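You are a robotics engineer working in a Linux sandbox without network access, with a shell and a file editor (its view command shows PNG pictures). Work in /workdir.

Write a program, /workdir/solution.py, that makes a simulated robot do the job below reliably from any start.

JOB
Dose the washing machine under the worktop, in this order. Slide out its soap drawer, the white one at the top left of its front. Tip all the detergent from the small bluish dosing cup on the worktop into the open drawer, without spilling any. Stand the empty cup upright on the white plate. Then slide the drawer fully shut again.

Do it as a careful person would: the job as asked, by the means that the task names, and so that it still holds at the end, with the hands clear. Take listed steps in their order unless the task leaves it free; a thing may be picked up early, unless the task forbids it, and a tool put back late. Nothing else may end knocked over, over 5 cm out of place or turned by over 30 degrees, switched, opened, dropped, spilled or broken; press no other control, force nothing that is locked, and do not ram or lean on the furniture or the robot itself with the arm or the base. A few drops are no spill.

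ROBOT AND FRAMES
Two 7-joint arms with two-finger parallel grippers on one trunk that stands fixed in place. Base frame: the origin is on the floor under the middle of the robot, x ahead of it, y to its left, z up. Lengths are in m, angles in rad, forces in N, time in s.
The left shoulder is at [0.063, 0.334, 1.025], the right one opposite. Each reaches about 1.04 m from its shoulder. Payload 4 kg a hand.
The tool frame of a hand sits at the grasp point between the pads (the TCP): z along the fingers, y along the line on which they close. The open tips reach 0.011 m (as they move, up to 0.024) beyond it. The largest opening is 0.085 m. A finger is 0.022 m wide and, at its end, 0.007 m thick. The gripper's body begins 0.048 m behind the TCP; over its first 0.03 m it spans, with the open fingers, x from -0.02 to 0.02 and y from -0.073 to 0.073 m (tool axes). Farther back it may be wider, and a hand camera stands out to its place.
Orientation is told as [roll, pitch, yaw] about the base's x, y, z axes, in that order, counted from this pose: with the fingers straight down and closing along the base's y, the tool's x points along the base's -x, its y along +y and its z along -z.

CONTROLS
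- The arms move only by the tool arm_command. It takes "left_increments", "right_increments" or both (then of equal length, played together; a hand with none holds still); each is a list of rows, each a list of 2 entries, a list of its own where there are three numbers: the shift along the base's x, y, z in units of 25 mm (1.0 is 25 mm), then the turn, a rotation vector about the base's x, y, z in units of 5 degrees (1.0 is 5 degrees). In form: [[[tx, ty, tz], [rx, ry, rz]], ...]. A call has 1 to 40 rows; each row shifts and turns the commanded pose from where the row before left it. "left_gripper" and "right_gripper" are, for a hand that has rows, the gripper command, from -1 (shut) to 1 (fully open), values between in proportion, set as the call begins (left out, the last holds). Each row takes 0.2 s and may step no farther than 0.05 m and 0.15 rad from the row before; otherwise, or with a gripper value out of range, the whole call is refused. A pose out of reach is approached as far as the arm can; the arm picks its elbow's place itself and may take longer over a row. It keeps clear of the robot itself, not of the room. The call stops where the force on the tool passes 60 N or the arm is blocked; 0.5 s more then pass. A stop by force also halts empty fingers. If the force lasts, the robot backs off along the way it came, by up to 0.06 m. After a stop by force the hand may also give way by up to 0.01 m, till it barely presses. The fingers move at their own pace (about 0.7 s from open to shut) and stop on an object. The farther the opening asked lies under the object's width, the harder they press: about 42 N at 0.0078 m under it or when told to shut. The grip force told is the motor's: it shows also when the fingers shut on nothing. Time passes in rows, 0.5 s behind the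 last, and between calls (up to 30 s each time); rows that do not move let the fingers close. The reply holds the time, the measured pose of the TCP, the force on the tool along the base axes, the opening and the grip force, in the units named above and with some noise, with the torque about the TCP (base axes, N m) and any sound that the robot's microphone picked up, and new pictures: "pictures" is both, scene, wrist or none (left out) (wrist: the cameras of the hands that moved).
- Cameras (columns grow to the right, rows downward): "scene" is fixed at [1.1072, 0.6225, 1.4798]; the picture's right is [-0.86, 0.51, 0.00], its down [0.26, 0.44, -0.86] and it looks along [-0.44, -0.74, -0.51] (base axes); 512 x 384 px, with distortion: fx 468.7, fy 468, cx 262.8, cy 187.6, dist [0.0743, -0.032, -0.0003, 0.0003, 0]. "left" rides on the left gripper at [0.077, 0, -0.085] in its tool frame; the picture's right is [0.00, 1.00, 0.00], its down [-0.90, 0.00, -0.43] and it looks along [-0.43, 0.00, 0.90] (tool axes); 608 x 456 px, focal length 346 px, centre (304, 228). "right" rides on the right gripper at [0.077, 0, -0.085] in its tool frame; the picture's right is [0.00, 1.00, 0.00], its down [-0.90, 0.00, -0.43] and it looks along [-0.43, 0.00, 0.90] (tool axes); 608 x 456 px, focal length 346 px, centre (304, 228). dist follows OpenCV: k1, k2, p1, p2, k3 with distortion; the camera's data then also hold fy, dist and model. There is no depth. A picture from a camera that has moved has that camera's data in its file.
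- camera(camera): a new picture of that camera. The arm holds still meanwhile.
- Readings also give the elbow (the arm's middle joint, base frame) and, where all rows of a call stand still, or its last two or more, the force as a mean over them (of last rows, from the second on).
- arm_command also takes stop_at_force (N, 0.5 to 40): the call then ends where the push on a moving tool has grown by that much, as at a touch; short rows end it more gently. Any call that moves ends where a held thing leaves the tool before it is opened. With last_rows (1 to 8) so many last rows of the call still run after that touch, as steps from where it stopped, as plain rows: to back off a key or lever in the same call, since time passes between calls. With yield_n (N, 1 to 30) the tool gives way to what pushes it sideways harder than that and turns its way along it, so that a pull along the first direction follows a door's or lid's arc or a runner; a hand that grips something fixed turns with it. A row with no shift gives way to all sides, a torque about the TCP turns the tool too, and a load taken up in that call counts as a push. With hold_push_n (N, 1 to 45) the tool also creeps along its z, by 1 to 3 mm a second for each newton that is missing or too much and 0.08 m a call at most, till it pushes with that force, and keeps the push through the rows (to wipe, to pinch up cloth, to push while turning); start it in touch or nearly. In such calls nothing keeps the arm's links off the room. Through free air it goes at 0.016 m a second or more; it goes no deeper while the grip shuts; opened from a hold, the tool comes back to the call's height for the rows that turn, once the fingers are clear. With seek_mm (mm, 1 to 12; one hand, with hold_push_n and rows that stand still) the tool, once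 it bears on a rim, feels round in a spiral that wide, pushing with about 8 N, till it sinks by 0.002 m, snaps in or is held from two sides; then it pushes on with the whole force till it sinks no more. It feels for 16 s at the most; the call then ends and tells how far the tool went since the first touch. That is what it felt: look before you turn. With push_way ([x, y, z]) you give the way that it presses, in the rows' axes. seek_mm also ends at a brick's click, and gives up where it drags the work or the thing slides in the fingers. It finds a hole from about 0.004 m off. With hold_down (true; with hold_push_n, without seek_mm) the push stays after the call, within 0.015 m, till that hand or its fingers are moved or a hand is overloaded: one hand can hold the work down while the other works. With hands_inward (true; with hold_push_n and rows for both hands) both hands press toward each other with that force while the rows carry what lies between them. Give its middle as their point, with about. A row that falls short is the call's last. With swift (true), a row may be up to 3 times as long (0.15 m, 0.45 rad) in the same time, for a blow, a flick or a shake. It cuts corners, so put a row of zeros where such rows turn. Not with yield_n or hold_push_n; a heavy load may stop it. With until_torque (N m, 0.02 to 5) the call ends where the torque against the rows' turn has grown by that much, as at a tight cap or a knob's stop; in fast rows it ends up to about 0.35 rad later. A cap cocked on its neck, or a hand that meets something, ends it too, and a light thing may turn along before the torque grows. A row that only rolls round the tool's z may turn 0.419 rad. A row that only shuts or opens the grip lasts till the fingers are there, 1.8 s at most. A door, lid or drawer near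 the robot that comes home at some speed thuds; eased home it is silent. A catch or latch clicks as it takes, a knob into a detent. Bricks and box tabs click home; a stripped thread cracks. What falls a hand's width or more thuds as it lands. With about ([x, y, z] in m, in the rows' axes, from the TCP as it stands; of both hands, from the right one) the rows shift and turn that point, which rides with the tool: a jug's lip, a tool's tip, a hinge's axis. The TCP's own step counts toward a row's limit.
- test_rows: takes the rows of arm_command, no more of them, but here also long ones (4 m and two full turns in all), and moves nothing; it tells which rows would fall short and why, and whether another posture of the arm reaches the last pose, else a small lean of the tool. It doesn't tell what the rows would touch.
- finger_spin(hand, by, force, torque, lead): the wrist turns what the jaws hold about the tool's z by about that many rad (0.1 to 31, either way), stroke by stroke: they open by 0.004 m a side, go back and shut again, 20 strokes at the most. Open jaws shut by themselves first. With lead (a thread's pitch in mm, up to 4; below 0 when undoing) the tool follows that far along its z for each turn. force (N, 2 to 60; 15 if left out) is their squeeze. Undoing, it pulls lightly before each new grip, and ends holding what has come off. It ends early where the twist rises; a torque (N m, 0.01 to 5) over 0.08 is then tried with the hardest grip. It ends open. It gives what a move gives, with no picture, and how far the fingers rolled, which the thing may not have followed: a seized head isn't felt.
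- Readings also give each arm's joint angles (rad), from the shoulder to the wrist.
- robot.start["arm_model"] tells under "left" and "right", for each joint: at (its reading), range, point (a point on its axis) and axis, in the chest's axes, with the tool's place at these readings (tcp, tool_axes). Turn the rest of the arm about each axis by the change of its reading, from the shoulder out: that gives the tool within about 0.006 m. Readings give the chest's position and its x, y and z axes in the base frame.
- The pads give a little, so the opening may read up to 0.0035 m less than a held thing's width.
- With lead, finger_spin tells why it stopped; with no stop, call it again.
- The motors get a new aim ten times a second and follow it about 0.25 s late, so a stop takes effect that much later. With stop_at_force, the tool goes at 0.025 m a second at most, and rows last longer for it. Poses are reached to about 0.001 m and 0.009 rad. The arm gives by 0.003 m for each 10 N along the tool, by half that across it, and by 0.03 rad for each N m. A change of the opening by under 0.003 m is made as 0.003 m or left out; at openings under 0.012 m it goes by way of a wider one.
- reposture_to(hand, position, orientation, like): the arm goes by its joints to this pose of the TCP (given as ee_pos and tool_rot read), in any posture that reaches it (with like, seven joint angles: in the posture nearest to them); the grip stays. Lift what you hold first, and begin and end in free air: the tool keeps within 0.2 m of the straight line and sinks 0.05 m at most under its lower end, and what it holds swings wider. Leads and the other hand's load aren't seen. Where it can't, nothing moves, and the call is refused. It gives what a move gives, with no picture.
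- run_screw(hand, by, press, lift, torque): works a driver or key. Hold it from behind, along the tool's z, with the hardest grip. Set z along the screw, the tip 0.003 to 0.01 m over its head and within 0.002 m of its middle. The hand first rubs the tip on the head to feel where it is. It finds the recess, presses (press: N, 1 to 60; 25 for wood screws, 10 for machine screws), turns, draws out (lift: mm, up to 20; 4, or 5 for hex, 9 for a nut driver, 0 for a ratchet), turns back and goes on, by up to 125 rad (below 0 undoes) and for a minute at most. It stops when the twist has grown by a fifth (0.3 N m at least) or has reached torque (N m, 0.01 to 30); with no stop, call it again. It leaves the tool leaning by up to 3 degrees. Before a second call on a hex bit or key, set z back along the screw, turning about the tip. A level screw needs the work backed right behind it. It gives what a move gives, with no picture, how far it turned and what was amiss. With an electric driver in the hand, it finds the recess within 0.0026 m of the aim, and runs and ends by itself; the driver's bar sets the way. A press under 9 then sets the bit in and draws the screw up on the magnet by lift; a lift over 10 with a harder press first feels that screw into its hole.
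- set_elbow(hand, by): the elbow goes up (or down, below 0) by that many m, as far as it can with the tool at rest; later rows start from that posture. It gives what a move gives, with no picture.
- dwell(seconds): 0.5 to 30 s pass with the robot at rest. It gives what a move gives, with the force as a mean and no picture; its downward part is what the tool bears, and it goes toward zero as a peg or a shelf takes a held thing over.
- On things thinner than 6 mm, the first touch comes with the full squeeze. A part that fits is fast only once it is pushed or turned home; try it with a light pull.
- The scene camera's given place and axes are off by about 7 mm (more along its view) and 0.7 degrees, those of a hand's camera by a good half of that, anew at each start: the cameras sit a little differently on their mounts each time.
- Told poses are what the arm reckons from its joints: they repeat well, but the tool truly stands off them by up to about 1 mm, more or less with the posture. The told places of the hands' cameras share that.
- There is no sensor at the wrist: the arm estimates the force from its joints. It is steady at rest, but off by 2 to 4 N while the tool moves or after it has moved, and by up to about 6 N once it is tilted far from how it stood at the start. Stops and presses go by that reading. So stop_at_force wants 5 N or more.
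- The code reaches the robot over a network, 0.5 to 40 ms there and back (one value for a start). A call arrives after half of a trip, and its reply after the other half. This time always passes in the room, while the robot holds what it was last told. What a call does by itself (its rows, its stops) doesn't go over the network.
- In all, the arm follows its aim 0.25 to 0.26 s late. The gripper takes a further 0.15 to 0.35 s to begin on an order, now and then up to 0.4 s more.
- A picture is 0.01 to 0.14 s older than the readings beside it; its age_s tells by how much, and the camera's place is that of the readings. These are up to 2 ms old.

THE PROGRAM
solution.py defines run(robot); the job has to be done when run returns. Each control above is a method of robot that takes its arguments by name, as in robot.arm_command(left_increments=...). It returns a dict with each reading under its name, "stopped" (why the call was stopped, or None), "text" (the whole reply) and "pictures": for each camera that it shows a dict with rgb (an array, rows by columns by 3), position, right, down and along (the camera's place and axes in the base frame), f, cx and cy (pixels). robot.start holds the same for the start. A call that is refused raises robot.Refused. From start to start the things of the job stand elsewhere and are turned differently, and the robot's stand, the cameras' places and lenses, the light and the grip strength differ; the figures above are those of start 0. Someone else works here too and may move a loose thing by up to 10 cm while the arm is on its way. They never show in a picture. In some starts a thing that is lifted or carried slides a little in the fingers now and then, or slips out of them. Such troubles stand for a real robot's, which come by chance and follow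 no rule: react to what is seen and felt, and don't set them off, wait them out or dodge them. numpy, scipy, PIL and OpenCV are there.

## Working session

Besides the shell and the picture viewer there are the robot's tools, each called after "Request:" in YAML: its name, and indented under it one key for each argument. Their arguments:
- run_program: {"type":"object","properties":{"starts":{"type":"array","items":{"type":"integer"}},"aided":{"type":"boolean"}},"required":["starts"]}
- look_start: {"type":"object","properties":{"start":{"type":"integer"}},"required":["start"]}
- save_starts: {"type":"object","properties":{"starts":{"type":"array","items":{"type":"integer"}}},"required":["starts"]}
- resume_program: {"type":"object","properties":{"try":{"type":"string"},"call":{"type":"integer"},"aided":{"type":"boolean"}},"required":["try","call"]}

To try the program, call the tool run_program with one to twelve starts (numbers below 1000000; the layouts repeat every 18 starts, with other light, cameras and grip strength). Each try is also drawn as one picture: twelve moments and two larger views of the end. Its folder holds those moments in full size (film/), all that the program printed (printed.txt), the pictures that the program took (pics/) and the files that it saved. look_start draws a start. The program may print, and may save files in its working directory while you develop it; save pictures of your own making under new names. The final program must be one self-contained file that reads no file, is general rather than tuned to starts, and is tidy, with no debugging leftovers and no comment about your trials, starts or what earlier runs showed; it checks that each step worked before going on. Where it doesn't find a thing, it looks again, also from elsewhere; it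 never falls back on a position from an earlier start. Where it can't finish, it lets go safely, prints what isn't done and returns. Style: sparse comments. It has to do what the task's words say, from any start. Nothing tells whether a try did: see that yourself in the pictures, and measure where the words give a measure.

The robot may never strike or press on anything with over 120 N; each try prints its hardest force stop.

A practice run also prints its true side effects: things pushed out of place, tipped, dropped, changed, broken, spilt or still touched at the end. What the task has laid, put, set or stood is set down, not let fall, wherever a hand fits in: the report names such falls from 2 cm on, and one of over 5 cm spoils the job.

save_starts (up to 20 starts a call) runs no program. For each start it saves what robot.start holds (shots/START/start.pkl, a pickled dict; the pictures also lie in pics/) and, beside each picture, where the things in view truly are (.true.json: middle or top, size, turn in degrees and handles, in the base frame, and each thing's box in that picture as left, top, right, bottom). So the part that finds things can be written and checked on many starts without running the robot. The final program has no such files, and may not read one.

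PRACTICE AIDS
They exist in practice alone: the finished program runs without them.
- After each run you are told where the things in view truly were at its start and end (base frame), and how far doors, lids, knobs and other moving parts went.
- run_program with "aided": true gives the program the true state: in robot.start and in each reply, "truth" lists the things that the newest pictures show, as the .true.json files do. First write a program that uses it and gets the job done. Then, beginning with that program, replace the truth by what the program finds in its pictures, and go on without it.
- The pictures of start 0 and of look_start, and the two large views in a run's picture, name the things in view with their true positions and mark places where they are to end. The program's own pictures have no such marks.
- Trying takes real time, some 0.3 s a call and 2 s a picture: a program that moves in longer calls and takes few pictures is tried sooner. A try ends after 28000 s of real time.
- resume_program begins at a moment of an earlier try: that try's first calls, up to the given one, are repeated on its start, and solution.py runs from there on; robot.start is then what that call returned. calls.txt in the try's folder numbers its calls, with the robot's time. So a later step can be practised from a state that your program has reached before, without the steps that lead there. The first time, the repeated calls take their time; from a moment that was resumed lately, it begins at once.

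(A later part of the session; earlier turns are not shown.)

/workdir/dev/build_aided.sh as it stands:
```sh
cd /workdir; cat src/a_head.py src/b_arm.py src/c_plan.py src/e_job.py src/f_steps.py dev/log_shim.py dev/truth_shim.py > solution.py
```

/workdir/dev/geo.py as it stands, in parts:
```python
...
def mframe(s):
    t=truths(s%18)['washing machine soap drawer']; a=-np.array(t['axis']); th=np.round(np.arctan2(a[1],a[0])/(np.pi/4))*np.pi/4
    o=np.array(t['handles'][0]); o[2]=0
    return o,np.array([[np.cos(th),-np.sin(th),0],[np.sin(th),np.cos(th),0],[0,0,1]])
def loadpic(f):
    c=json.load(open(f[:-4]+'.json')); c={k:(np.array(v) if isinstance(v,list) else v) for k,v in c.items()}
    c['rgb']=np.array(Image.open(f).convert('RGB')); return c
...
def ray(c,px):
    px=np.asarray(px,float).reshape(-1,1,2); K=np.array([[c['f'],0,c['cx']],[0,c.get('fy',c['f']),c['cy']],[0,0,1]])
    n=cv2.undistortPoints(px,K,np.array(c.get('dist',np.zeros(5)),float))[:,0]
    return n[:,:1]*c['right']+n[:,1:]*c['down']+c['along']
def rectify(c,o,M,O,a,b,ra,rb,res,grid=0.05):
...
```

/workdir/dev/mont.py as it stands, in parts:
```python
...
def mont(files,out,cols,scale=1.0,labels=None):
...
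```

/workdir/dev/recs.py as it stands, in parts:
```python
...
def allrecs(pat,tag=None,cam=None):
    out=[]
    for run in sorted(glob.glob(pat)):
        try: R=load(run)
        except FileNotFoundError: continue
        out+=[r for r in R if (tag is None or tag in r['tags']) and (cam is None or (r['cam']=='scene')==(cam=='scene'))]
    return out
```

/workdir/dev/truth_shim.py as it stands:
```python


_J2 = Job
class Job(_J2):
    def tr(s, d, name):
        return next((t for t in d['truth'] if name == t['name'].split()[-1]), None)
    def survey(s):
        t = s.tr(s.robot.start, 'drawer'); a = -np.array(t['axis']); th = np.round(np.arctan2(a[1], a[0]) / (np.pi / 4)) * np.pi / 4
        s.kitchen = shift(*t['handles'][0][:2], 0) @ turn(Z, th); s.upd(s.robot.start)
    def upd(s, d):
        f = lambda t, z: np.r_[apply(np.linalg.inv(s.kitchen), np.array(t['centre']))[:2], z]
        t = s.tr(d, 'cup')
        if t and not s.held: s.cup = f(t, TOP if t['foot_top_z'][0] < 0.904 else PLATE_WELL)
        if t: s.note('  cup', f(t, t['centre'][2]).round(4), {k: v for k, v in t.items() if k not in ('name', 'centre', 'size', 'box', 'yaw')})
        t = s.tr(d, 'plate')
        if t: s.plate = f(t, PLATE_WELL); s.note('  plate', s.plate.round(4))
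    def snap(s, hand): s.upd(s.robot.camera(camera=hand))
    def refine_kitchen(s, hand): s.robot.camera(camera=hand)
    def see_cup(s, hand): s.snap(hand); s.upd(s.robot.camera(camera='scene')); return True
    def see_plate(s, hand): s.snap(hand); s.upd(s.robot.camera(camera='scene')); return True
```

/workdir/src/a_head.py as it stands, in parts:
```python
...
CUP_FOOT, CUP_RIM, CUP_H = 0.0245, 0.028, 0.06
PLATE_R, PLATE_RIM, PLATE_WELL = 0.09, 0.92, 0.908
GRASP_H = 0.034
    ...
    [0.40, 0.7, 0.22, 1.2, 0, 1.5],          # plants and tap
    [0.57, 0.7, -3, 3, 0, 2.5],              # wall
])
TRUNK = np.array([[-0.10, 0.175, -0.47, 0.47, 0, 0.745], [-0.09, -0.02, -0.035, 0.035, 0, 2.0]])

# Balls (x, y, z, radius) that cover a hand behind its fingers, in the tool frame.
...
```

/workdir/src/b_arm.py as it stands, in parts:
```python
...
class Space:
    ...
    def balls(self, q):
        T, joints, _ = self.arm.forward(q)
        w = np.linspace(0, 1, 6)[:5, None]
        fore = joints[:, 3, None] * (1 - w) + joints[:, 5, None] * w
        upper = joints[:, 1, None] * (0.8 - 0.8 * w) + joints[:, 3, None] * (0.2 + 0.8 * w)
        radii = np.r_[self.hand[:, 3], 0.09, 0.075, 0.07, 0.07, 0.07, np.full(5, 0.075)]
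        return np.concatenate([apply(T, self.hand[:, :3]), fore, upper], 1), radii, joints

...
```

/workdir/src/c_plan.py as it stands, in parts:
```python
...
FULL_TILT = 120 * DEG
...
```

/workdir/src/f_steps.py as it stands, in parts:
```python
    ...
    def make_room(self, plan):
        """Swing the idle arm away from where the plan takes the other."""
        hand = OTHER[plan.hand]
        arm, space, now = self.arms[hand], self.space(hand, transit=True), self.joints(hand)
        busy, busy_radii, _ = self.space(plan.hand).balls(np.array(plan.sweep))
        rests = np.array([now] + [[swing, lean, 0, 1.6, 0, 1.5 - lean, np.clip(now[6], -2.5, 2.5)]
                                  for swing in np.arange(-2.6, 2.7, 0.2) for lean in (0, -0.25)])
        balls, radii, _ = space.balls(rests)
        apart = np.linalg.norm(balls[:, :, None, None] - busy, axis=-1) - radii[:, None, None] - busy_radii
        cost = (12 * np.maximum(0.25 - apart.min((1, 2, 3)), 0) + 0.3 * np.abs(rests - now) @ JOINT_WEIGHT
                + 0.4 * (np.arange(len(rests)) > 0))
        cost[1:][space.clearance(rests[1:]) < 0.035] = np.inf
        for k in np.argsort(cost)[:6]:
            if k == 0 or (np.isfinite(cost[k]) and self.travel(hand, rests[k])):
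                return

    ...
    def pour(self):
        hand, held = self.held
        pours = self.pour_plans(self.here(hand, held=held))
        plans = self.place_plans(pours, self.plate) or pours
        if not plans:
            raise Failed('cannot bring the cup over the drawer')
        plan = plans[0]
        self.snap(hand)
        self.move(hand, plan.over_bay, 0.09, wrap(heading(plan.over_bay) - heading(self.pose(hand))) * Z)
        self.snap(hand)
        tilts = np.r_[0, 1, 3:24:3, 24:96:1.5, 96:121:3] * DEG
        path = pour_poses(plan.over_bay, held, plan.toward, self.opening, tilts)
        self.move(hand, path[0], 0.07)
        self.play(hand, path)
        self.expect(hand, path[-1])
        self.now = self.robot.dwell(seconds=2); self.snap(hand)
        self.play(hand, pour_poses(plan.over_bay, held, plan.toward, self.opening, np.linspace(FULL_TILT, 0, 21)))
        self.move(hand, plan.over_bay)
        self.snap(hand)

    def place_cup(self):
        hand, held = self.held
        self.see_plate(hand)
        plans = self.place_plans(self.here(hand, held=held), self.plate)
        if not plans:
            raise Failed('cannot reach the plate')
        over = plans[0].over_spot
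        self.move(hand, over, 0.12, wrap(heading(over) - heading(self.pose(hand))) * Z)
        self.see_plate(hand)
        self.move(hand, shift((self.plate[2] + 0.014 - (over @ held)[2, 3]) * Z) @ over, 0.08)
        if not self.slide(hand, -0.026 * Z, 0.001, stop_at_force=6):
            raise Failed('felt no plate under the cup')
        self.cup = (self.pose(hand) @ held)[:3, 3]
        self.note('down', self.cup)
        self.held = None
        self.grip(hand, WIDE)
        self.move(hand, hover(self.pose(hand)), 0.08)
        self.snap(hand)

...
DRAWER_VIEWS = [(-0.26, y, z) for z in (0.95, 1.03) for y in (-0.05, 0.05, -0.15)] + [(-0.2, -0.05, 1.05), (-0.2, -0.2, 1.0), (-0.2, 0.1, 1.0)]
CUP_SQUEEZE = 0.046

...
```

View /workdir/view/a.png

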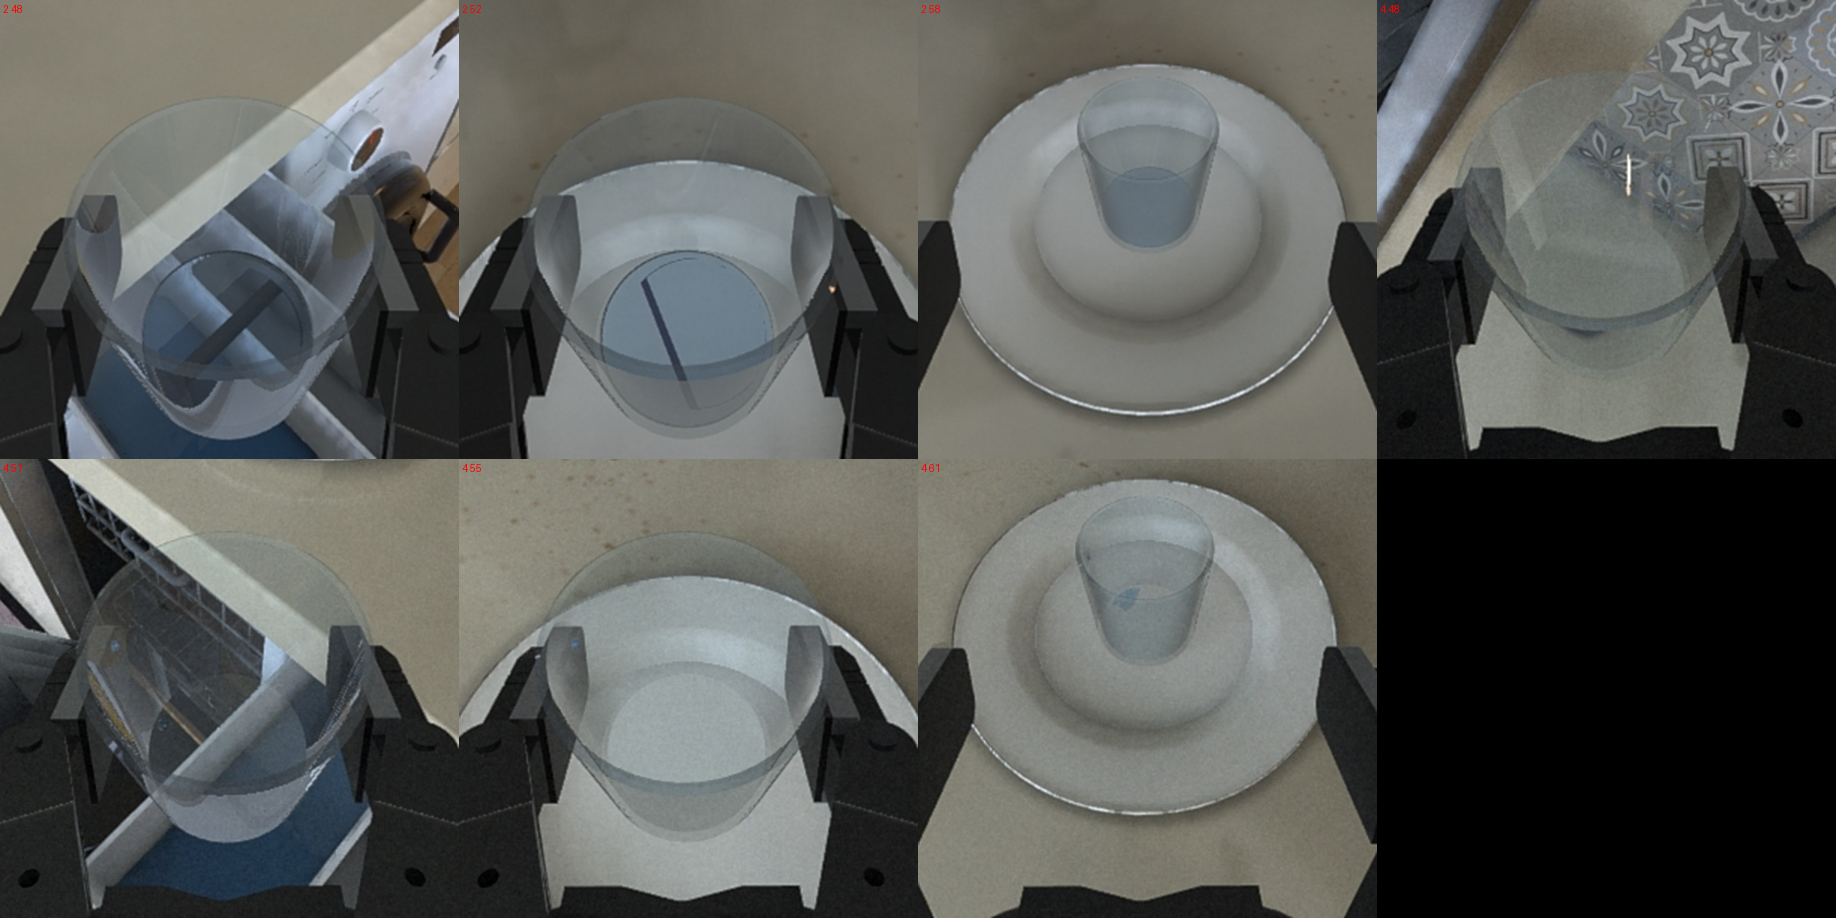

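```bash
cd /workdir && python3 - <<'E'
p='src/f_steps.py'; s=open(p).read()
s=s.replace("self.now = self.robot.dwell(seconds=2); self.snap(hand)","self.now = self.robot.dwell(seconds=5); self.snap(hand)")
s=s.replace("np.linspace(FULL_TILT, 0, 21)))","np.linspace(0, FULL_TILT, 21))[::-1])")
s=s.replace("CUP_SQUEEZE = 0.046","CUP_SQUEEZE = 0.044")
s=s.replace("balls(np.array(plan.sweep))","balls(np.linspace(plan.sweep, plan.sweep[1:] + [plan.q], 3, False).reshape(-1, 7))")
s=s.replace("12 * np.maximum(0.25 - apart.min((1, 2, 3)), 0)","20 * np.maximum(0.16 - apart.min((1, 2, 3)), 0)")
s=s.replace("(self.plate[2] + 0.014 - (over @ held)[2, 3])","(self.plate[2] + 0.025 - (over @ held)[2, 3])").replace("-0.026 * Z, 0.001","-0.038 * Z, 0.001")
open(p,'w').write(s)
p='src/a_head.py'; s=open(p).read()
s=s.replace("0.09, 0.92, 0.908","0.09, 0.92, 0.905")
s=s.replace("""    [0.57, 0.7, -3, 3, 0, 2.5],              # wall
""","""    [0.57, 0.7, -3, 3, 0, 2.5],              # wall
    [-3, 3, -3, 3, 1.8, 2.5],                # unseen: overhead
    [-3, -1.25, -3, 3, 0, 2.5],              # unseen: far side of the room
""")
open(p,'w').write(s)
E
sh dev/build_aided.sh
```

```text
(no output)
```

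Request:
run_program:
  starts: [0,1,5,6,7,8,12,13,14,15,16,17]
  aided: true

```text
start 0: the program ran to its end; ended at 176 s after 79 calls; force stops 0; side effects: none; picture: runs/009_start0/film.png
truly, at the start (base frame, m): washing machine soap drawer middle [0.687, -0.117, 0.77], slid to 0.0 (shut 0.0, open 0.2); detergent dosing cup middle [0.841, -0.177, 0.93], turned -151.0 degrees; white side plate middle [0.968, -0.006, 0.91], turned -37.0 degrees; washing machine program dial middle [0.497, -0.179, 0.776], turned to -0.0 degrees (shut 0.0, open 315.0); washing machine power button middle [0.395, -0.292, 0.76], slid to -0.0 (shut 0.0, open 0.002); washing machine start button middle [0.32, -0.366, 0.76], slid to -0.0 (shut 0.0, open 0.002)
truly, at the end (base frame, m): washing machine soap drawer middle [0.687, -0.117, 0.77], slid to -0.0 (shut 0.0, open 0.2); detergent dosing cup middle [0.968, -0.004, 0.935], turned -157.0 degrees; white side plate middle [0.968, -0.006, 0.91], turned -37.0 degrees; washing machine program dial middle [0.497, -0.179, 0.776], turned to -0.0 degrees (shut 0.0, open 315.0); dishwasher start key middle [0.564, 0.278, 0.75], slid to -0.0 (shut 0.0, open 0.003); washing machine door middle [0.497, -0.189, 0.442], turned to 0.0 degrees (shut 0.0, open 130.0)
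truly, parts that move: washing machine soap drawer slides from 0 (shut) to 200 (open) mm: 0 at the start, 0 to 178.8 on the way, -0 at the end; washing machine program dial turns from 0 (shut) to 315 (open) degrees: -0 at the start, -0 to -0 on the way, -0 at the end; washing machine power button slides from 0 (shut) to 2 (open) mm: -0 at the start, -0 to -0 on the way, -0 at the end; washing machine start button slides from 0 (shut) to 2 (open) mm: -0 at the start, -0 to -0 on the way, -0 at the end; dishwasher start key slides from 0 (shut) to 3 (open) mm: -0 at the start, -0 to -0 on the way, -0 at the end; dishwasher programme key slides from 0 (shut) to 3 (open) mm: -0 at the start, -0 to -0 on the way, -0 at the end; washing machine door turns from 0 (shut) to 130 (open) degrees: 0 at the start, 0 to 0 on the way, 0 at the end; dishwasher upper rack slides from 0 (shut) to 380 (open) mm: 0 at the start, 0 to 0 on the way, 0 at the end

start 1: the program ran to its end; ended at 117 s after 53 calls; force stops 0; side effects: dosing cup is still touched; picture: runs/009_start1/film.png
truly, at the start (base frame, m): washing machine soap drawer middle [0.723, -0.082, 0.77], slid to 0.0 (shut 0.0, open 0.2); detergent dosing cup middle [0.617, -0.215, 0.93], turned -67.0 degrees; white side plate middle [0.844, -0.276, 0.91], turned -4.0 degrees; washing machine power button middle [0.43, -0.257, 0.76], slid to -0.0 (shut 0.0, open 0.002); washing machine program dial middle [0.532, -0.143, 0.776], turned to -0.0 degrees (shut 0.0, open 315.0); washing machine start button middle [0.356, -0.331, 0.76], slid to -0.0 (shut 0.0, open 0.002)
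truly, at the end (base frame, m): washing machine soap drawer middle [0.595, 0.046, 0.77], slid to 0.1804 (shut 0.0, open 0.2); detergent dosing cup middle [0.844, -0.276, 0.999], turned -68.0 degrees; washing machine soap drawer inside top [0.642, 0.061, 0.741], turned -135.0 degrees; white side plate middle [0.844, -0.276, 0.91], turned -4.0 degrees; washing machine program dial middle [0.532, -0.143, 0.776], turned to -0.0 degrees (shut 0.0, open 315.0); oven door middle [0.112, -0.593, 1.108], turned to -0.0 degrees (shut 0.0, open 88.0)
truly, parts that move: washing machine soap drawer slides from 0 (shut) to 200 (open) mm: 0 at the start, 0 to 180.4 on the way, 180.4 at the end; washing machine power button slides from 0 (shut) to 2 (open) mm: -0 at the start, -0 to -0 on the way, -0 at the end; washing machine program dial turns from 0 (shut) to 315 (open) degrees: -0 at the start, -0 to -0 on the way, -0 at the end; washing machine start button slides from 0 (shut) to 2 (open) mm: -0 at the start, -0 to -0 on the way, -0 at the end; dishwasher start key slides from 0 (shut) to 3 (open) mm: -0 at the start, -0 to -0 on the way, -0 at the end; washing machine door turns from 0 (shut) to 130 (open) degrees: 0 at the start, 0 to 0 on the way, 0 at the end; oven door turns from 0 (shut) to 88 (open) degrees: -0 at the start, -0 to -0 on the way, -0 at the end; oven mode dial turns from 0 (shut) to 270 (open) degrees: 0 at the start, 0 to 0 on the way, 0 at the end
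Stopped: the cup slipped out of the fingers. Not done: stand the cup on the plate, shut the drawer.

start 5: the program ran to its end; ended at 143 s after 65 calls; force stops 0; side effects: none; picture: runs/009_start5/film.png
truly, at the start (base frame, m): washing machine soap drawer middle [0.966, -0.091, 0.77], slid to 0.0 (shut 0.0, open 0.2); detergent dosing cup middle [0.875, -0.062, 0.93], turned 159.0 degrees; white side plate middle [0.701, 0.354, 0.91], turned -118.0 degrees; dishwasher programme key middle [0.521, -0.164, 0.75], slid to -0.0 (shut 0.0, open 0.003); dishwasher start key middle [0.571, -0.214, 0.75], slid to -0.0 (shut 0.0, open 0.003)
truly, at the end (base frame, m): washing machine soap drawer middle [0.966, -0.091, 0.77], slid to -0.0 (shut 0.0, open 0.2); detergent dosing cup middle [0.699, 0.356, 0.935], turned 158.0 degrees; white side plate middle [0.701, 0.354, 0.91], turned -118.0 degrees; washing machine program dial middle [1.027, -0.281, 0.776], turned to -0.0 degrees (shut 0.0, open 315.0); dishwasher start key middle [0.571, -0.214, 0.75], slid to -0.0 (shut 0.0, open 0.003); dishwasher programme key middle [0.521, -0.164, 0.75], slid to -0.0 (shut 0.0, open 0.003); washing machine door middle [1.038, -0.281, 0.442], turned to 0.0 degrees (shut 0.0, open 130.0)
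truly, parts that move: washing machine soap drawer slides from 0 (shut) to 200 (open) mm: 0 at the start, 0 to 180.7 on the way, -0 at the end; dishwasher programme key slides from 0 (shut) to 3 (open) mm: -0 at the start, -0 to -0 on the way, -0 at the end; dishwasher start key slides from 0 (shut) to 3 (open) mm: -0 at the start, -0 to -0 on the way, -0 at the end; washing machine program dial turns from 0 (shut) to 315 (open) degrees: -0 at the start, -0 to -0 on the way, -0 at the end; washing machine power button slides from 0 (shut) to 2 (open) mm: -0 at the start, -0 to -0 on the way, -0 at the end; washing machine door turns from 0 (shut) to 130 (open) degrees: 0 at the start, 0 to 0 on the way, 0 at the end

start 6: the program ran to its end; ended at 143 s after 67 calls; force stops 0; side effects: none; picture: runs/009_start6/film.png
truly, at the start (base frame, m): washing machine soap drawer middle [0.453, -0.619, 0.77], slid to 0.0 (shut 0.0, open 0.2); detergent dosing cup middle [0.25, -0.855, 0.93], turned -173.0 degrees; white side plate middle [0.703, -0.721, 0.91], turned -141.0 degrees
truly, at the end (base frame, m): washing machine soap drawer middle [0.453, -0.619, 0.77], slid to -0.0 (shut 0.0, open 0.2); detergent dosing cup middle [0.703, -0.722, 0.935], turned -143.0 degrees; white side plate middle [0.703, -0.721, 0.91], turned -141.0 degrees; washing machine program dial middle [0.275, -0.528, 0.776], turned to -0.0 degrees (shut 0.0, open 315.0); dishwasher start key middle [0.645, -0.253, 0.75], slid to -0.0 (shut 0.0, open 0.003); dishwasher programme key middle [0.715, -0.253, 0.75], slid to -0.0 (shut 0.0, open 0.003); washing machine door middle [0.268, -0.535, 0.442], turned to 0.0 degrees (shut 0.0, open 130.0)
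truly, parts that move: washing machine soap drawer slides from 0 (shut) to 200 (open) mm: 0 at the start, 0 to 179.5 on the way, -0 at the end; dishwasher start key slides from 0 (shut) to 3 (open) mm: -0 at the start, -0 to -0 on the way, -0 at the end; washing machine program dial turns from 0 (shut) to 315 (open) degrees: -0 at the start, -0 to -0 on the way, -0 at the end; dishwasher programme key slides from 0 (shut) to 3 (open) mm: -0 at the start, -0 to -0 on the way, -0 at the end; washing machine door turns from 0 (shut) to 130 (open) degrees: 0 at the start, 0 to 0 on the way, 0 at the end; dishwasher upper rack slides from 0 (shut) to 380 (open) mm: 0 at the start, 0 to 0 on the way, 0 at the end

start 7: the program ran to its end; ended at 154 s after 67 calls; force stops 0; side effects: none; picture: runs/009_start7/film.png
truly, at the start (base frame, m): washing machine soap drawer middle [0.723, -0.082, 0.77], slid to 0.0 (shut 0.0, open 0.2); detergent dosing cup middle [0.624, -0.322, 0.93], turned 97.0 degrees; white side plate middle [0.899, -0.049, 0.91], turned -60.0 degrees; washing machine power button middle [0.43, -0.257, 0.76], slid to -0.0 (shut 0.0, open 0.002); washing machine program dial middle [0.532, -0.143, 0.776], turned to -0.0 degrees (shut 0.0, open 315.0); washing machine start button middle [0.356, -0.331, 0.76], slid to -0.0 (shut 0.0, open 0.002); dishwasher start key middle [0.6, 0.313, 0.75], slid to -0.0 (shut 0.0, open 0.003)
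truly, at the end (base frame, m): washing machine soap drawer middle [0.723, -0.082, 0.77], slid to -0.0 (shut 0.0, open 0.2); detergent dosing cup middle [0.9, -0.048, 0.935], turned 112.0 degrees; white side plate middle [0.899, -0.049, 0.91], turned -60.0 degrees; washing machine program dial middle [0.532, -0.143, 0.776], turned to -0.0 degrees (shut 0.0, open 315.0); washing machine door middle [0.533, -0.154, 0.442], turned to 0.0 degrees (shut 0.0, open 130.0)
truly, parts that move: washing machine soap drawer slides from 0 (shut) to 200 (open) mm: 0 at the start, 0 to 181.8 on the way, -0 at the end; washing machine power button slides from 0 (shut) to 2 (open) mm: -0 at the start, -0 to -0 on the way, -0 at the end; washing machine program dial turns from 0 (shut) to 315 (open) degrees: -0 at the start, -0 to -0 on the way, -0 at the end; washing machine start button slides from 0 (shut) to 2 (open) mm: -0 at the start, -0 to -0 on the way, -0 at the end; dishwasher start key slides from 0 (shut) to 3 (open) mm: -0 at the start, -0 to -0 on the way, -0 at the end; oven door turns from 0 (shut) to 88 (open) degrees: -0 at the start, -0 to -0 on the way, -0 at the end; washing machine door turns from 0 (shut) to 130 (open) degrees: 0 at the start, 0 to 0 on the way, 0 at the end; dishwasher programme key slides from 0 (shut) to 3 (open) mm: -0 at the start, -0 to -0 on the way, -0 at the end

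start 8: the program ran to its end; ended at 160 s after 71 calls; force stops 0; side effects: none; picture: runs/009_start8/film.png
truly, at the start (base frame, m): washing machine soap drawer middle [0.793, -0.082, 0.77], slid to 0.0 (shut 0.0, open 0.2); detergent dosing cup middle [0.577, -0.208, 0.93], turned 91.0 degrees; white side plate middle [0.983, -0.006, 0.91], turned -87.0 degrees; washing machine power button middle [0.501, -0.257, 0.76], slid to -0.0 (shut 0.0, open 0.002); washing machine program dial middle [0.603, -0.143, 0.776], turned to -0.0 degrees (shut 0.0, open 315.0); washing machine start button middle [0.427, -0.331, 0.76], slid to -0.0 (shut 0.0, open 0.002)
truly, at the end (base frame, m): washing machine soap drawer middle [0.793, -0.082, 0.77], slid to -0.0 (shut 0.0, open 0.2); detergent dosing cup middle [0.983, -0.005, 0.935], turned 106.0 degrees; white side plate middle [0.983, -0.006, 0.91], turned -87.0 degrees; washing machine program dial middle [0.603, -0.143, 0.776], turned to -0.0 degrees (shut 0.0, open 315.0); washing machine door middle [0.603, -0.154, 0.442], turned to 0.0 degrees (shut 0.0, open 130.0); oven door middle [0.182, -0.593, 1.108], turned to -0.0 degrees (shut 0.0, open 88.0)
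truly, parts that move: washing machine soap drawer slides from 0 (shut) to 200 (open) mm: 0 at the start, 0 to 182.5 on the way, -0 at the end; washing machine power button slides from 0 (shut) to 2 (open) mm: -0 at the start, -0 to -0 on the way, -0 at the end; washing machine program dial turns from 0 (shut) to 315 (open) degrees: -0 at the start, -0 to -0 on the way, -0 at the end; washing machine start button slides from 0 (shut) to 2 (open) mm: -0 at the start, -0 to -0 on the way, -0 at the end; dishwasher start key slides from 0 (shut) to 3 (open) mm: -0 at the start, -0 to -0 on the way, -0 at the end; dishwasher programme key slides from 0 (shut) to 3 (open) mm: -0 at the start, -0 to -0 on the way, -0 at the end; washing machine door turns from 0 (shut) to 130 (open) degrees: 0 at the start, 0 to 0 on the way, 0 at the end; oven door turns from 0 (shut) to 88 (open) degrees: -0 at the start, -0 to -0 on the way, -0 at the end

start 12: the program ran to its end; ended at 156 s after 69 calls; force stops 0; side effects: none; picture: runs/009_start12/film.png
truly, at the start (base frame, m): washing machine soap drawer middle [0.669, 0.403, 0.77], slid to 0.0 (shut 0.0, open 0.2); detergent dosing cup middle [0.737, 0.272, 0.93], turned -79.0 degrees; white side plate middle [0.684, 0.79, 0.91], turned -150.0 degrees; washing machine start button middle [0.586, -0.033, 0.76], slid to -0.0 (shut 0.0, open 0.002); washing machine power button middle [0.586, 0.072, 0.76], slid to -0.0 (shut 0.0, open 0.002); oven door middle [0.598, -0.391, 1.108], turned to -0.0 degrees (shut 0.0, open 88.0); dishwasher start key middle [0.303, 0.595, 0.75], slid to -0.0 (shut 0.0, open 0.003); washing machine program dial middle [0.578, 0.225, 0.776], turned to -0.0 degrees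 (shut 0.0, open 315.0)
truly, at the end (base frame, m): washing machine soap drawer middle [0.669, 0.403, 0.77], slid to -0.0 (shut 0.0, open 0.2); detergent dosing cup middle [0.684, 0.79, 0.935], turned -20.0 degrees; white side plate middle [0.684, 0.79, 0.91], turned -150.0 degrees; washing machine program dial middle [0.578, 0.225, 0.776], turned to -0.0 degrees (shut 0.0, open 315.0); washing machine door middle [0.585, 0.218, 0.442], turned to 0.0 degrees (shut 0.0, open 130.0)
truly, parts that move: washing machine soap drawer slides from 0 (shut) to 200 (open) mm: 0 at the start, 0 to 180.6 on the way, -0 at the end; washing machine start button slides from 0 (shut) to 2 (open) mm: -0 at the start, -0 to -0 on the way, -0 at the end; washing machine power button slides from 0 (shut) to 2 (open) mm: -0 at the start, -0 to -0 on the way, -0 at the end; oven door turns from 0 (shut) to 88 (open) degrees: -0 at the start, -0 to -0 on the way, -0 at the end; dishwasher start key slides from 0 (shut) to 3 (open) mm: -0 at the start, -0 to -0 on the way, -0 at the end; washing machine program dial turns from 0 (shut) to 315 (open) degrees: -0 at the start, -0 to -0 on the way, -0 at the end; dishwasher programme key slides from 0 (shut) to 3 (open) mm: -0 at the start, -0 to -0 on the way, -0 at the end; washing machine door turns from 0 (shut) to 130 (open) degrees: 0 at the start, 0 to 0 on the way, 0 at the end

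start 13: the program ran to its end; ended at 144 s after 66 calls; force stops 0; side effects: none; picture: runs/009_start13/film.png
truly, at the start (base frame, m): washing machine soap drawer middle [0.895, -0.091, 0.77], slid to 0.0 (shut 0.0, open 0.2); detergent dosing cup middle [0.938, 0.01, 0.93], turned -37.0 degrees; white side plate middle [0.733, 0.199, 0.91], turned 55.0 degrees; dishwasher programme key middle [0.451, -0.164, 0.75], slid to -0.0 (shut 0.0, open 0.003); dishwasher start key middle [0.5, -0.213, 0.75], slid to -0.0 (shut 0.0, open 0.003)
truly, at the end (base frame, m): washing machine soap drawer middle [0.895, -0.091, 0.77], slid to -0.0 (shut 0.0, open 0.2); detergent dosing cup middle [0.734, 0.199, 0.935], turned -30.0 degrees; white side plate middle [0.733, 0.199, 0.91], turned 55.0 degrees; washing machine program dial middle [0.956, -0.281, 0.776], turned to -0.0 degrees (shut 0.0, open 315.0); dishwasher start key middle [0.5, -0.213, 0.75], slid to -0.0 (shut 0.0, open 0.003); dishwasher programme key middle [0.451, -0.164, 0.75], slid to -0.0 (shut 0.0, open 0.003); washing machine door middle [0.967, -0.281, 0.442], turned to 0.0 degrees (shut 0.0, open 130.0)
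truly, parts that move: washing machine soap drawer slides from 0 (shut) to 200 (open) mm: 0 at the start, 0 to 180.8 on the way, -0 at the end; dishwasher programme key slides from 0 (shut) to 3 (open) mm: -0 at the start, -0 to -0 on the way, -0 at the end; dishwasher start key slides from 0 (shut) to 3 (open) mm: -0 at the start, -0 to -0 on the way, -0 at the end; washing machine program dial turns from 0 (shut) to 315 (open) degrees: -0 at the start, -0 to -0 on the way, -0 at the end; washing machine power button slides from 0 (shut) to 2 (open) mm: -0 at the start, -0 to -0 on the way, -0 at the end; washing machine door turns from 0 (shut) to 130 (open) degrees: 0 at the start, 0 to 0 on the way, 0 at the end; dishwasher upper rack slides from 0 (shut) to 380 (open) mm: 0 at the start, 0 to 0 on the way, 0 at the end

start 14: the program ran to its end; ended at 162 s after 75 calls; force stops 0; side effects: none; picture: runs/009_start14/film.png
truly, at the start (base frame, m): washing machine soap drawer middle [0.758, -0.117, 0.77], slid to 0.0 (shut 0.0, open 0.2); detergent dosing cup middle [0.776, -0.254, 0.93], turned -2.0 degrees; white side plate middle [0.911, -0.094, 0.91], turned 6.0 degrees
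truly, at the end (base frame, m): washing machine soap drawer middle [0.758, -0.117, 0.77], slid to -0.0 (shut 0.0, open 0.2); detergent dosing cup middle [0.911, -0.093, 0.935], turned -7.0 degrees; white side plate middle [0.911, -0.094, 0.91], turned 6.0 degrees; washing machine program dial middle [0.568, -0.178, 0.776], turned to -0.0 degrees (shut 0.0, open 315.0); dishwasher start key middle [0.635, 0.278, 0.75], slid to -0.0 (shut 0.0, open 0.003); washing machine door middle [0.568, -0.189, 0.442], turned to 0.0 degrees (shut 0.0, open 130.0)
truly, parts that move: washing machine soap drawer slides from 0 (shut) to 200 (open) mm: 0 at the start, 0 to 180.9 on the way, -0 at the end; washing machine program dial turns from 0 (shut) to 315 (open) degrees: -0 at the start, -0 to -0 on the way, -0 at the end; washing machine power button slides from 0 (shut) to 2 (open) mm: -0 at the start, -0 to -0 on the way, -0 at the end; washing machine start button slides from 0 (shut) to 2 (open) mm: -0 at the start, -0 to -0 on the way, -0 at the end; dishwasher start key slides from 0 (shut) to 3 (open) mm: -0 at the start, -0 to -0 on the way, -0 at the end; dishwasher programme key slides from 0 (shut) to 3 (open) mm: -0 at the start, -0 to -0 on the way, -0 at the end; washing machine door turns from 0 (shut) to 130 (open) degrees: 0 at the start, 0 to 0 on the way, 0 at the end

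start 15: the program ran to its end; ended at 156 s after 70 calls; force stops 0; side effects: none; picture: runs/009_start15/film.png
truly, at the start (base frame, m): washing machine soap drawer middle [0.669, 0.403, 0.77], slid to 0.0 (shut 0.0, open 0.2); detergent dosing cup middle [0.811, 0.309, 0.93], turned 170.0 degrees; white side plate middle [0.732, 0.57, 0.91], turned 137.0 degrees; washing machine power button middle [0.586, 0.072, 0.76], slid to -0.0 (shut 0.0, open 0.002); washing machine start button middle [0.586, -0.033, 0.76], slid to -0.0 (shut 0.0, open 0.002); oven mode dial middle [0.569, -0.221, 1.395], turned to 0.0 degrees (shut 0.0, open 270.0); washing machine program dial middle [0.578, 0.225, 0.776], turned to -0.0 degrees (shut 0.0, open 315.0)
truly, at the end (base frame, m): washing machine soap drawer middle [0.669, 0.403, 0.77], slid to -0.0 (shut 0.0, open 0.2); detergent dosing cup middle [0.732, 0.57, 0.935], turned 148.0 degrees; white side plate middle [0.732, 0.57, 0.91], turned 137.0 degrees; washing machine program dial middle [0.578, 0.225, 0.776], turned to -0.0 degrees (shut 0.0, open 315.0); dishwasher start key middle [0.303, 0.595, 0.75], slid to -0.0 (shut 0.0, open 0.003); dishwasher programme key middle [0.303, 0.665, 0.75], slid to -0.0 (shut 0.0, open 0.003); washing machine door middle [0.585, 0.218, 0.442], turned to 0.0 degrees (shut 0.0, open 130.0)
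truly, parts that move: washing machine soap drawer slides from 0 (shut) to 200 (open) mm: 0 at the start, 0 to 180 on the way, -0 at the end; washing machine power button slides from 0 (shut) to 2 (open) mm: -0 at the start, -0 to -0 on the way, -0 at the end; washing machine start button slides from 0 (shut) to 2 (open) mm: -0 at the start, -0 to -0 on the way, -0 at the end; oven mode dial turns from 0 (shut) to 270 (open) degrees: 0 at the start, 0 to 0 on the way, 0 at the end; washing machine program dial turns from 0 (shut) to 315 (open) degrees: -0 at the start, -0 to -0 on the way, -0 at the end; dishwasher start key slides from 0 (shut) to 3 (open) mm: -0 at the start, -0 to -0 on the way, -0 at the end; dishwasher programme key slides from 0 (shut) to 3 (open) mm: -0 at the start, -0 to -0 on the way, -0 at the end; washing machine door turns from 0 (shut) to 130 (open) degrees: 0 at the start, 0 to 0 on the way, 0 at the end

start 16: the program ran to its end; ended at 150 s after 68 calls; force stops 0; side effects: none; picture: runs/009_start16/film.png
truly, at the start (base frame, m): washing machine soap drawer middle [0.453, -0.619, 0.77], slid to 0.0 (shut 0.0, open 0.2); detergent dosing cup middle [0.154, -0.597, 0.93], turned 133.0 degrees; white side plate middle [0.397, -0.613, 0.91], turned -141.0 degrees; washing machine program dial middle [0.275, -0.528, 0.776], turned to -0.0 degrees (shut 0.0, open 315.0)
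truly, at the end (base frame, m): washing machine soap drawer middle [0.453, -0.619, 0.77], slid to -0.0 (shut 0.0, open 0.2); detergent dosing cup middle [0.398, -0.613, 0.935], turned 176.0 degrees; white side plate middle [0.397, -0.613, 0.91], turned -141.0 degrees; washing machine program dial middle [0.275, -0.528, 0.776], turned to -0.0 degrees (shut 0.0, open 315.0); dishwasher start key middle [0.645, -0.253, 0.75], slid to -0.0 (shut 0.0, open 0.003); dishwasher programme key middle [0.715, -0.253, 0.75], slid to -0.0 (shut 0.0, open 0.003); washing machine door middle [0.268, -0.535, 0.442], turned to 0.0 degrees (shut 0.0, open 130.0)
truly, parts that move: washing machine soap drawer slides from 0 (shut) to 200 (open) mm: 0 at the start, 0 to 180 on the way, -0 at the end; washing machine program dial turns from 0 (shut) to 315 (open) degrees: -0 at the start, -0 to -0 on the way, -0 at the end; dishwasher start key slides from 0 (shut) to 3 (open) mm: -0 at the start, -0 to -0 on the way, -0 at the end; dishwasher programme key slides from 0 (shut) to 3 (open) mm: -0 at the start, -0 to -0 on the way, -0 at the end; washing machine power button slides from 0 (shut) to 2 (open) mm: -0 at the start, -0 to -0 on the way, -0 at the end; washing machine door turns from 0 (shut) to 130 (open) degrees: 0 at the start, 0 to 0 on the way, 0 at the end

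start 17: the program ran to its end; ended at 146 s after 68 calls; force stops 0; side effects: none; picture: runs/009_start17/film.png
truly, at the start (base frame, m): washing machine soap drawer middle [0.895, -0.091, 0.77], slid to 0.0 (shut 0.0, open 0.2); detergent dosing cup middle [0.808, 0.059, 0.93], turned -17.0 degrees; white side plate middle [0.644, 0.32, 0.91], turned -156.0 degrees; dishwasher programme key middle [0.451, -0.164, 0.75], slid to -0.0 (shut 0.0, open 0.003)
truly, at the end (base frame, m): washing machine soap drawer middle [0.895, -0.091, 0.77], slid to -0.0 (shut 0.0, open 0.2); detergent dosing cup middle [0.646, 0.322, 0.935], turned -15.0 degrees; white side plate middle [0.644, 0.32, 0.91], turned -156.0 degrees; dishwasher start key middle [0.5, -0.213, 0.75], slid to -0.0 (shut 0.0, open 0.003); dishwasher programme key middle [0.451, -0.164, 0.75], slid to -0.0 (shut 0.0, open 0.003); washing machine door middle [0.967, -0.281, 0.442], turned to 0.0 degrees (shut 0.0, open 130.0)
truly, parts that move: washing machine soap drawer slides from 0 (shut) to 200 (open) mm: 0 at the start, 0 to 180.7 on the way, -0 at the end; dishwasher programme key slides from 0 (shut) to 3 (open) mm: -0 at the start, -0 to -0 on the way, -0 at the end; dishwasher start key slides from 0 (shut) to 3 (open) mm: -0 at the start, -0 to -0 on the way, -0 at the end; washing machine program dial turns from 0 (shut) to 315 (open) degrees: -0 at the start, -0 to -0 on the way, -0 at the end; washing machine power button slides from 0 (shut) to 2 (open) mm: -0 at the start, -0 to -0 on the way, -0 at the end; washing machine door turns from 0 (shut) to 130 (open) degrees: 0 at the start, 0 to 0 on the way, 0 at the end; dishwasher upper rack slides from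 0 (shut) to 380 (open) mm: 0 at the start, 0 to 0 on the way, 0 at the end
```

```bash
cd /workdir; awk '/arm_c/ && $0 ~ /gap 0.0(4[0-9]|5[0-9])[0-9]* (1[0-9]|2[0-9]|3[0-9]|4[0-9])/ {f=1} f' runs/009_start1/log.txt | grep -v plate | cut -c1-130 | head -30; echo; for s in 0 1 5 6 7 8 12 13 14 15 16 17; do echo -n "$s: "; grep -h "#   cup" runs/009_start$s/log.txt | sed -E "s/.*cup \[ *([-0-9.]+) +([-0-9.]+) +([0-9.]+) *\].*'tilt': ([0-9]+).*/\3,\4/" | uniq | tr '\n' ' '; grep -h -E "# (touch|short)" runs/009_start$s/log.txt | awk '{printf "%s %.4f ",$2,$3}'; grep -h "dwell" runs/009_start$s/log.txt | grep -o "gap [0-9.]* [0-9.]*"; done; grep -h -i -E "sound|thud|click|REFUSED|reach" runs/009*/log.txt | cut -c1-260 | sed -E 's/.*\] //' | sort | uniq -c
```

```text
38 arm_c l t 72.1 p [ 0.1204 -0.1739  0.9365] F [ 0.4 -2.1 -1.7] gap 0.0497 17.9 q [ 0.5   0.88 -0.43  1.7  -0.22 -0.6   0.48] 
39 arm_c l t 74.4 p [ 0.1206 -0.1741  0.9942] F [-0.7  0.4 -1.9] gap 0.0497 18.0 q [ 0.51  0.76 -0.41  1.67 -0.28 -0.48  0.5 ] 
  #   cup [ 0.124  -0.1739  0.988 ] {'tilt': 0, 'foot_top_z': [0.957, 1.018]}
41 arm_c l t 80.3 p [-0.0713  0.0414  0.9936] F [ 1.6  0.9 -2.3] gap 0.0497 18.0 q [-0.7   1.12 -1.31  1.87  0.77  0.03  0.41] 
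  #   cup [-0.069   0.0403  0.988 ] {'tilt': 1, 'foot_top_z': [0.957, 1.018]}
43 arm_c l t 83.9 p [-0.0945  0.0089  0.8774] F [ 0.4  0.1 -1.8] gap 0.0497 18.6 q [-0.6   1.19 -0.99  2.03  0.78 -0.35  0.54] 
44 arm_c l t 92.5 p [-0.0974  0.0057  0.8803] F [-1.3 -0.2 -0.6] gap 0.0497 17.5 q [-0.57  1.45 -1.33  1.39  0.27  0.88  0.09] 
45 arm_c l t 98.0 p [-0.0814  0.0269  0.8977] F [ 1.8  1.3 -1.2] gap 0.0497 17.7 q [-0.36  1.63 -1.27  0.8  -0.08  1.5  -0.38] 
46 dwell l t 103.5 p [-0.0815  0.0275  0.898 ] F [ 0.4  1.4 -1.3] gap 0.0497 17.4 q [-0.36  1.63 -1.27  0.8  -0.08  1.5  -0.38] 
  #   cup [-0.0824  0.0212  0.899 ] {'tilt': 120, 'foot_top_z': [0.86, 0.939]}
48 arm_c l t 108.0 p [-0.0957  0.0093  0.8779] F [-0.4 -0.6 -0.7] gap 0.0486 17.4 q [-0.61  1.2  -0.99  2.04  0.78 -0.35  0.55] 
49 arm_c l t 110.4 p [-0.0702  0.0415  0.994 ] F [ 0.3  0.4 -2. ] gap 0.0486 17.6 q [-0.7   1.12 -1.31  1.87  0.76  0.03  0.42] 
  #   cup [-0.0662  0.0403  0.995 ] {'tilt': 2, 'foot_top_z': [0.964, 1.026]}
  #   cup [-0.0662  0.0403  0.995 ] {'tilt': 1, 'foot_top_z': [0.964, 1.026]}
  #   cup [-0.0662  0.0403  0.995 ] {'tilt': 1, 'foot_top_z': [0.964, 1.026]}
53 arm_c l t 116.9 p [ 0.3233 -0.0567  0.9936] F [-0.7 -1.7 -1.1] gap 0.0479 16.6 q [ 0.49  1.26 -0.51  0.53  0.33  0.23  0.17] 

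0: 0.93,0 0.989,0 0.988,0 0.899,120 0.988,1 0.987,1 0.935,0 touch 0.0009 short 0.0007 gap 0.0512 25.3
1: 0.93,0 0.988,0 0.988,1 0.899,120 0.995,2 0.995,1 touch 0.0004 gap 0.0497 17.4
5: 0.93,0 0.987,0 0.989,0 0.897,120 0.988,0 0.987,0 0.935,0 touch -0.0014 short -0.0023 gap 0.0495 18.6
6: 0.93,0 0.988,1 0.988,0 0.92,120 0.988,1 0.935,0 touch -0.0009 short -0.0021 gap 0.0529 34.4
7: 0.93,0 0.988,0 0.899,120 0.989,0 0.992,2 0.935,0 touch 0.0009 short -0.0011 gap 0.0497 18.5
8: 0.93,0 0.989,0 0.988,0 0.907,120 0.988,0 0.987,0 0.935,0 touch -0.0001 short -0.0017 gap 0.0537 31.1
12: 0.93,0 0.988,0 0.919,120 0.988,1 0.987,0 0.935,0 touch 0.0006 short -0.0005 gap 0.0508 16.8
13: 0.93,0 0.989,1 0.988,1 0.9,120 0.988,1 0.989,1 0.935,0 touch -0.0012 short -0.0022 gap 0.0497 21.4
14: 0.93,0 0.989,0 0.899,121 0.989,1 0.99,2 0.935,0 touch -0.0006 short -0.0014 gap 0.0527 35.4
15: 0.93,0 0.988,0 0.988,1 0.924,119 0.987,2 0.935,0 touch 0.0006 short -0.0018 gap 0.0518 26.9
16: 0.93,0 0.989,0 0.988,0 0.92,120 0.988,0 0.988,1 0.935,0 touch -0.0009 short -0.0011 gap 0.0511 19.9
17: 0.93,0 0.988,0 0.899,120 0.988,0 0.988,2 0.935,0 touch -0.0007 short -0.0018 gap 0.0537 30.3
      1  heard: click stopped in row 19 (left hand): the force on the tool changed by as much as was asked; the commanded pose now lies on the 
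      2  heard: click stopped in row 20 (left hand): the force on the tool changed by as much as was asked; the commanded pose now lies on the 
      2  heard: click stopped in row 20 (right hand): the force on the tool changed by as much as was asked; the commanded pose now lies on the
      1  heard: click stopped in row 20 (right hand): the force on the tool changed by as much as was asked; the commanded pose now lies on the ro
      1  heard: click stopped in row 21 (right hand): the force on the tool changed by as much as was asked; the commanded pose now lies on the ro
      2  heard: click stopped in row 22 (right hand): the force on the tool changed by as much as was asked; the commanded pose now lies on the
      1  heard: click stopped in row 22 (right hand): the force on the tool changed by as much as was asked; the commanded pose now lies on the ro
      1  heard: click stopped in row 24 (right hand): the force on the tool changed by as much as was asked; the commanded pose now lies on the
      2 64 reposture_to REFUSED it found no way there; nothing moved
      1 66 reposture_to REFUSED it found no way there; nothing moved
```

```bash
cd /workdir && cat > /tmp/st.py <<'E'
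import sys; sys.path.insert(0,'/workdir/dev')
from geo import *
np.set_printoptions(precision=2,suppress=True,linewidth=200)
for s in range(0,18,2):
    o,M=mframe(s)
    for cam in ['scene','left','right']:
        c=loadpic(f'shots/{s}/pics/000_{cam}.png'); im=cv2.GaussianBlur(c['rgb'].astype('f4'),(0,0),1.5)
        H,W=im.shape[:2]; px=np.stack(np.meshgrid(np.arange(4,W,8),np.arange(4,H if cam=='scene' else 270,8)),-1).reshape(-1,2)
        d=ray(c,px)@M; e=(c['position']-o)@M; col=im[px[:,1],px[:,0]]
        def hit(ax,val): t=(val-e[ax])/d[:,ax]; return e+np.where(t>0,t,np.nan)[:,None]*d
        T=hit(2,.9); F=hit(0,.024); E_=hit(0,0); P=hit(0,-.02)
        top=(T[:,0]>.03)&(T[:,0]<.42)&(T[:,1]>-.45)&(T[:,1]<.65)
        fr=(E_[:,2]<.85)&(F[:,2]>.05)&(e[0]<0); rr=np.hypot(P[:,1]+.195,P[:,2]-.442)
        cl=dict(top=top,white=fr&(F[:,1]>-.47)&(F[:,1]<.08)&(rr>.28),port=fr&(rr<.2),dish=fr&(F[:,1]>.14)&(F[:,1]<.68),cab=fr&(F[:,1]<-.52)&(F[:,1]>-1))
        print(s,cam[0],' '.join(f"{k}:{np.median(col[m,1]):3.0f}/{np.median(np.log((col[m,2]+5)/(col[m,0]+5))):+.2f}" if m.sum()>8 else ' '*len(k)+' '*10 for k,m in cl.items()))
E
python3 /tmp/st.py
cat > /tmp/rect.py <<'E'
import sys; sys.path.insert(0,'/workdir/dev')
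from geo import *; from recs import *; from mont import mont
R=[r for r in allrecs('/workdir/runs/009*','refine_kitchen') if 'pull' not in r['tags']]
ims=[]
for r in R[:6]:
    o,M=mframe(r['start']); c={k:(np.array(v) if isinstance(v,list) else v) for k,v in r['pic'].items()}
    ims.append(rectify(c,o,M,(0.024,0,0),(0,1,0),(0,0,1),(0.16,-0.5),(0.92,0.56),0.0007))
print(R[0]['pic'].keys())
mont(ims,'view/a.png',2,1.0,[r['start'] for r in R])
E
python3 /tmp/rect.py
```

```text
0 s top:120/-0.17 white: 95/+0.12                               cab:137/-0.23
0 l top:153/-0.25 white:213/+0.05 port: 29/-0.10 dish: 32/-0.00 cab:150/-0.29
0 r top:120/-0.24 white:120/+0.06 port: 29/-0.06 dish: 19/+0.02 cab:133/-0.35
2 s top:120/-0.14                                                            
2 l               white:182/+0.16 port: 27/-0.01 dish: 36/+0.10 cab:130/-0.24
2 r               white:192/+0.10 port: 26/-0.07 dish: 19/+0.08 cab:148/-0.21
4 s top:116/-0.17 white: 43/+0.14                               cab:124/-0.34
4 l               white:202/+0.09 port: 25/-0.09 dish: 33/+0.07 cab:131/-0.28
4 r top:120/-0.17 white:177/+0.14 port: 26/-0.01 dish: 23/+0.14 cab:145/-0.22
6 s top:155/-0.13                                                            
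6 l               white:254/+0.06 port: 30/+0.00 dish: 34/+0.13              
6 r top:156/-0.14 white:199/+0.14 port: 33/+0.05 dish: 24/+0.12              
8 s top:121/-0.17 white:172/+0.12 port: 22/-0.08 dish: 52/+0.10 cab:118/-0.29
8 l               white:176/+0.16 port: 18/-0.02 dish: 28/+0.16 cab:109/-0.20
8 r top:125/-0.18 white:174/+0.13 port: 39/-0.03 dish: 20/+0.14 cab:132/-0.19
10 s top:119/-0.17 white:113/+0.11 port: 35/-0.20 dish: 38/+0.11 cab:132/-0.30
10 l               white:209/+0.06 port: 27/-0.10 dish: 36/+0.04 cab:143/-0.29
10 r top:111/-0.15 white:164/+0.15 port: 27/-0.01 dish: 19/+0.17 cab:136/-0.21
12 s top:118/-0.10 white:172/+0.16 port: 21/-0.02 dish: 27/+0.18 cab:138/-0.15
12 l               white:179/+0.09 port: 28/-0.10 dish: 40/+0.01 cab:133/-0.26
12 r               white:172/+0.15 port: 32/-0.00 dish: 21/+0.20 cab:158/-0.14
14 s top:153/-0.19 white: 53/+0.10                               cab:161/-0.36
14 l               white:205/+0.06 port: 24/-0.13 dish: 31/+0.03 cab:138/-0.29
14 r top:117/-0.20 white:165/+0.11 port: 28/-0.04 dish: 20/+0.11 cab:128/-0.24
16 s top:124/-0.19                                                            
16 l               white:170/+0.12 port: 17/-0.07 dish: 21/+0.06              
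16 r top:145/-0.07 white:157/+0.13 port: 37/+0.02 dish: 14/+0.03              
dict_keys(['position', 'right', 'down', 'along', 'f', 'cx', 'cy', 'age_s', 'rgb'])
```

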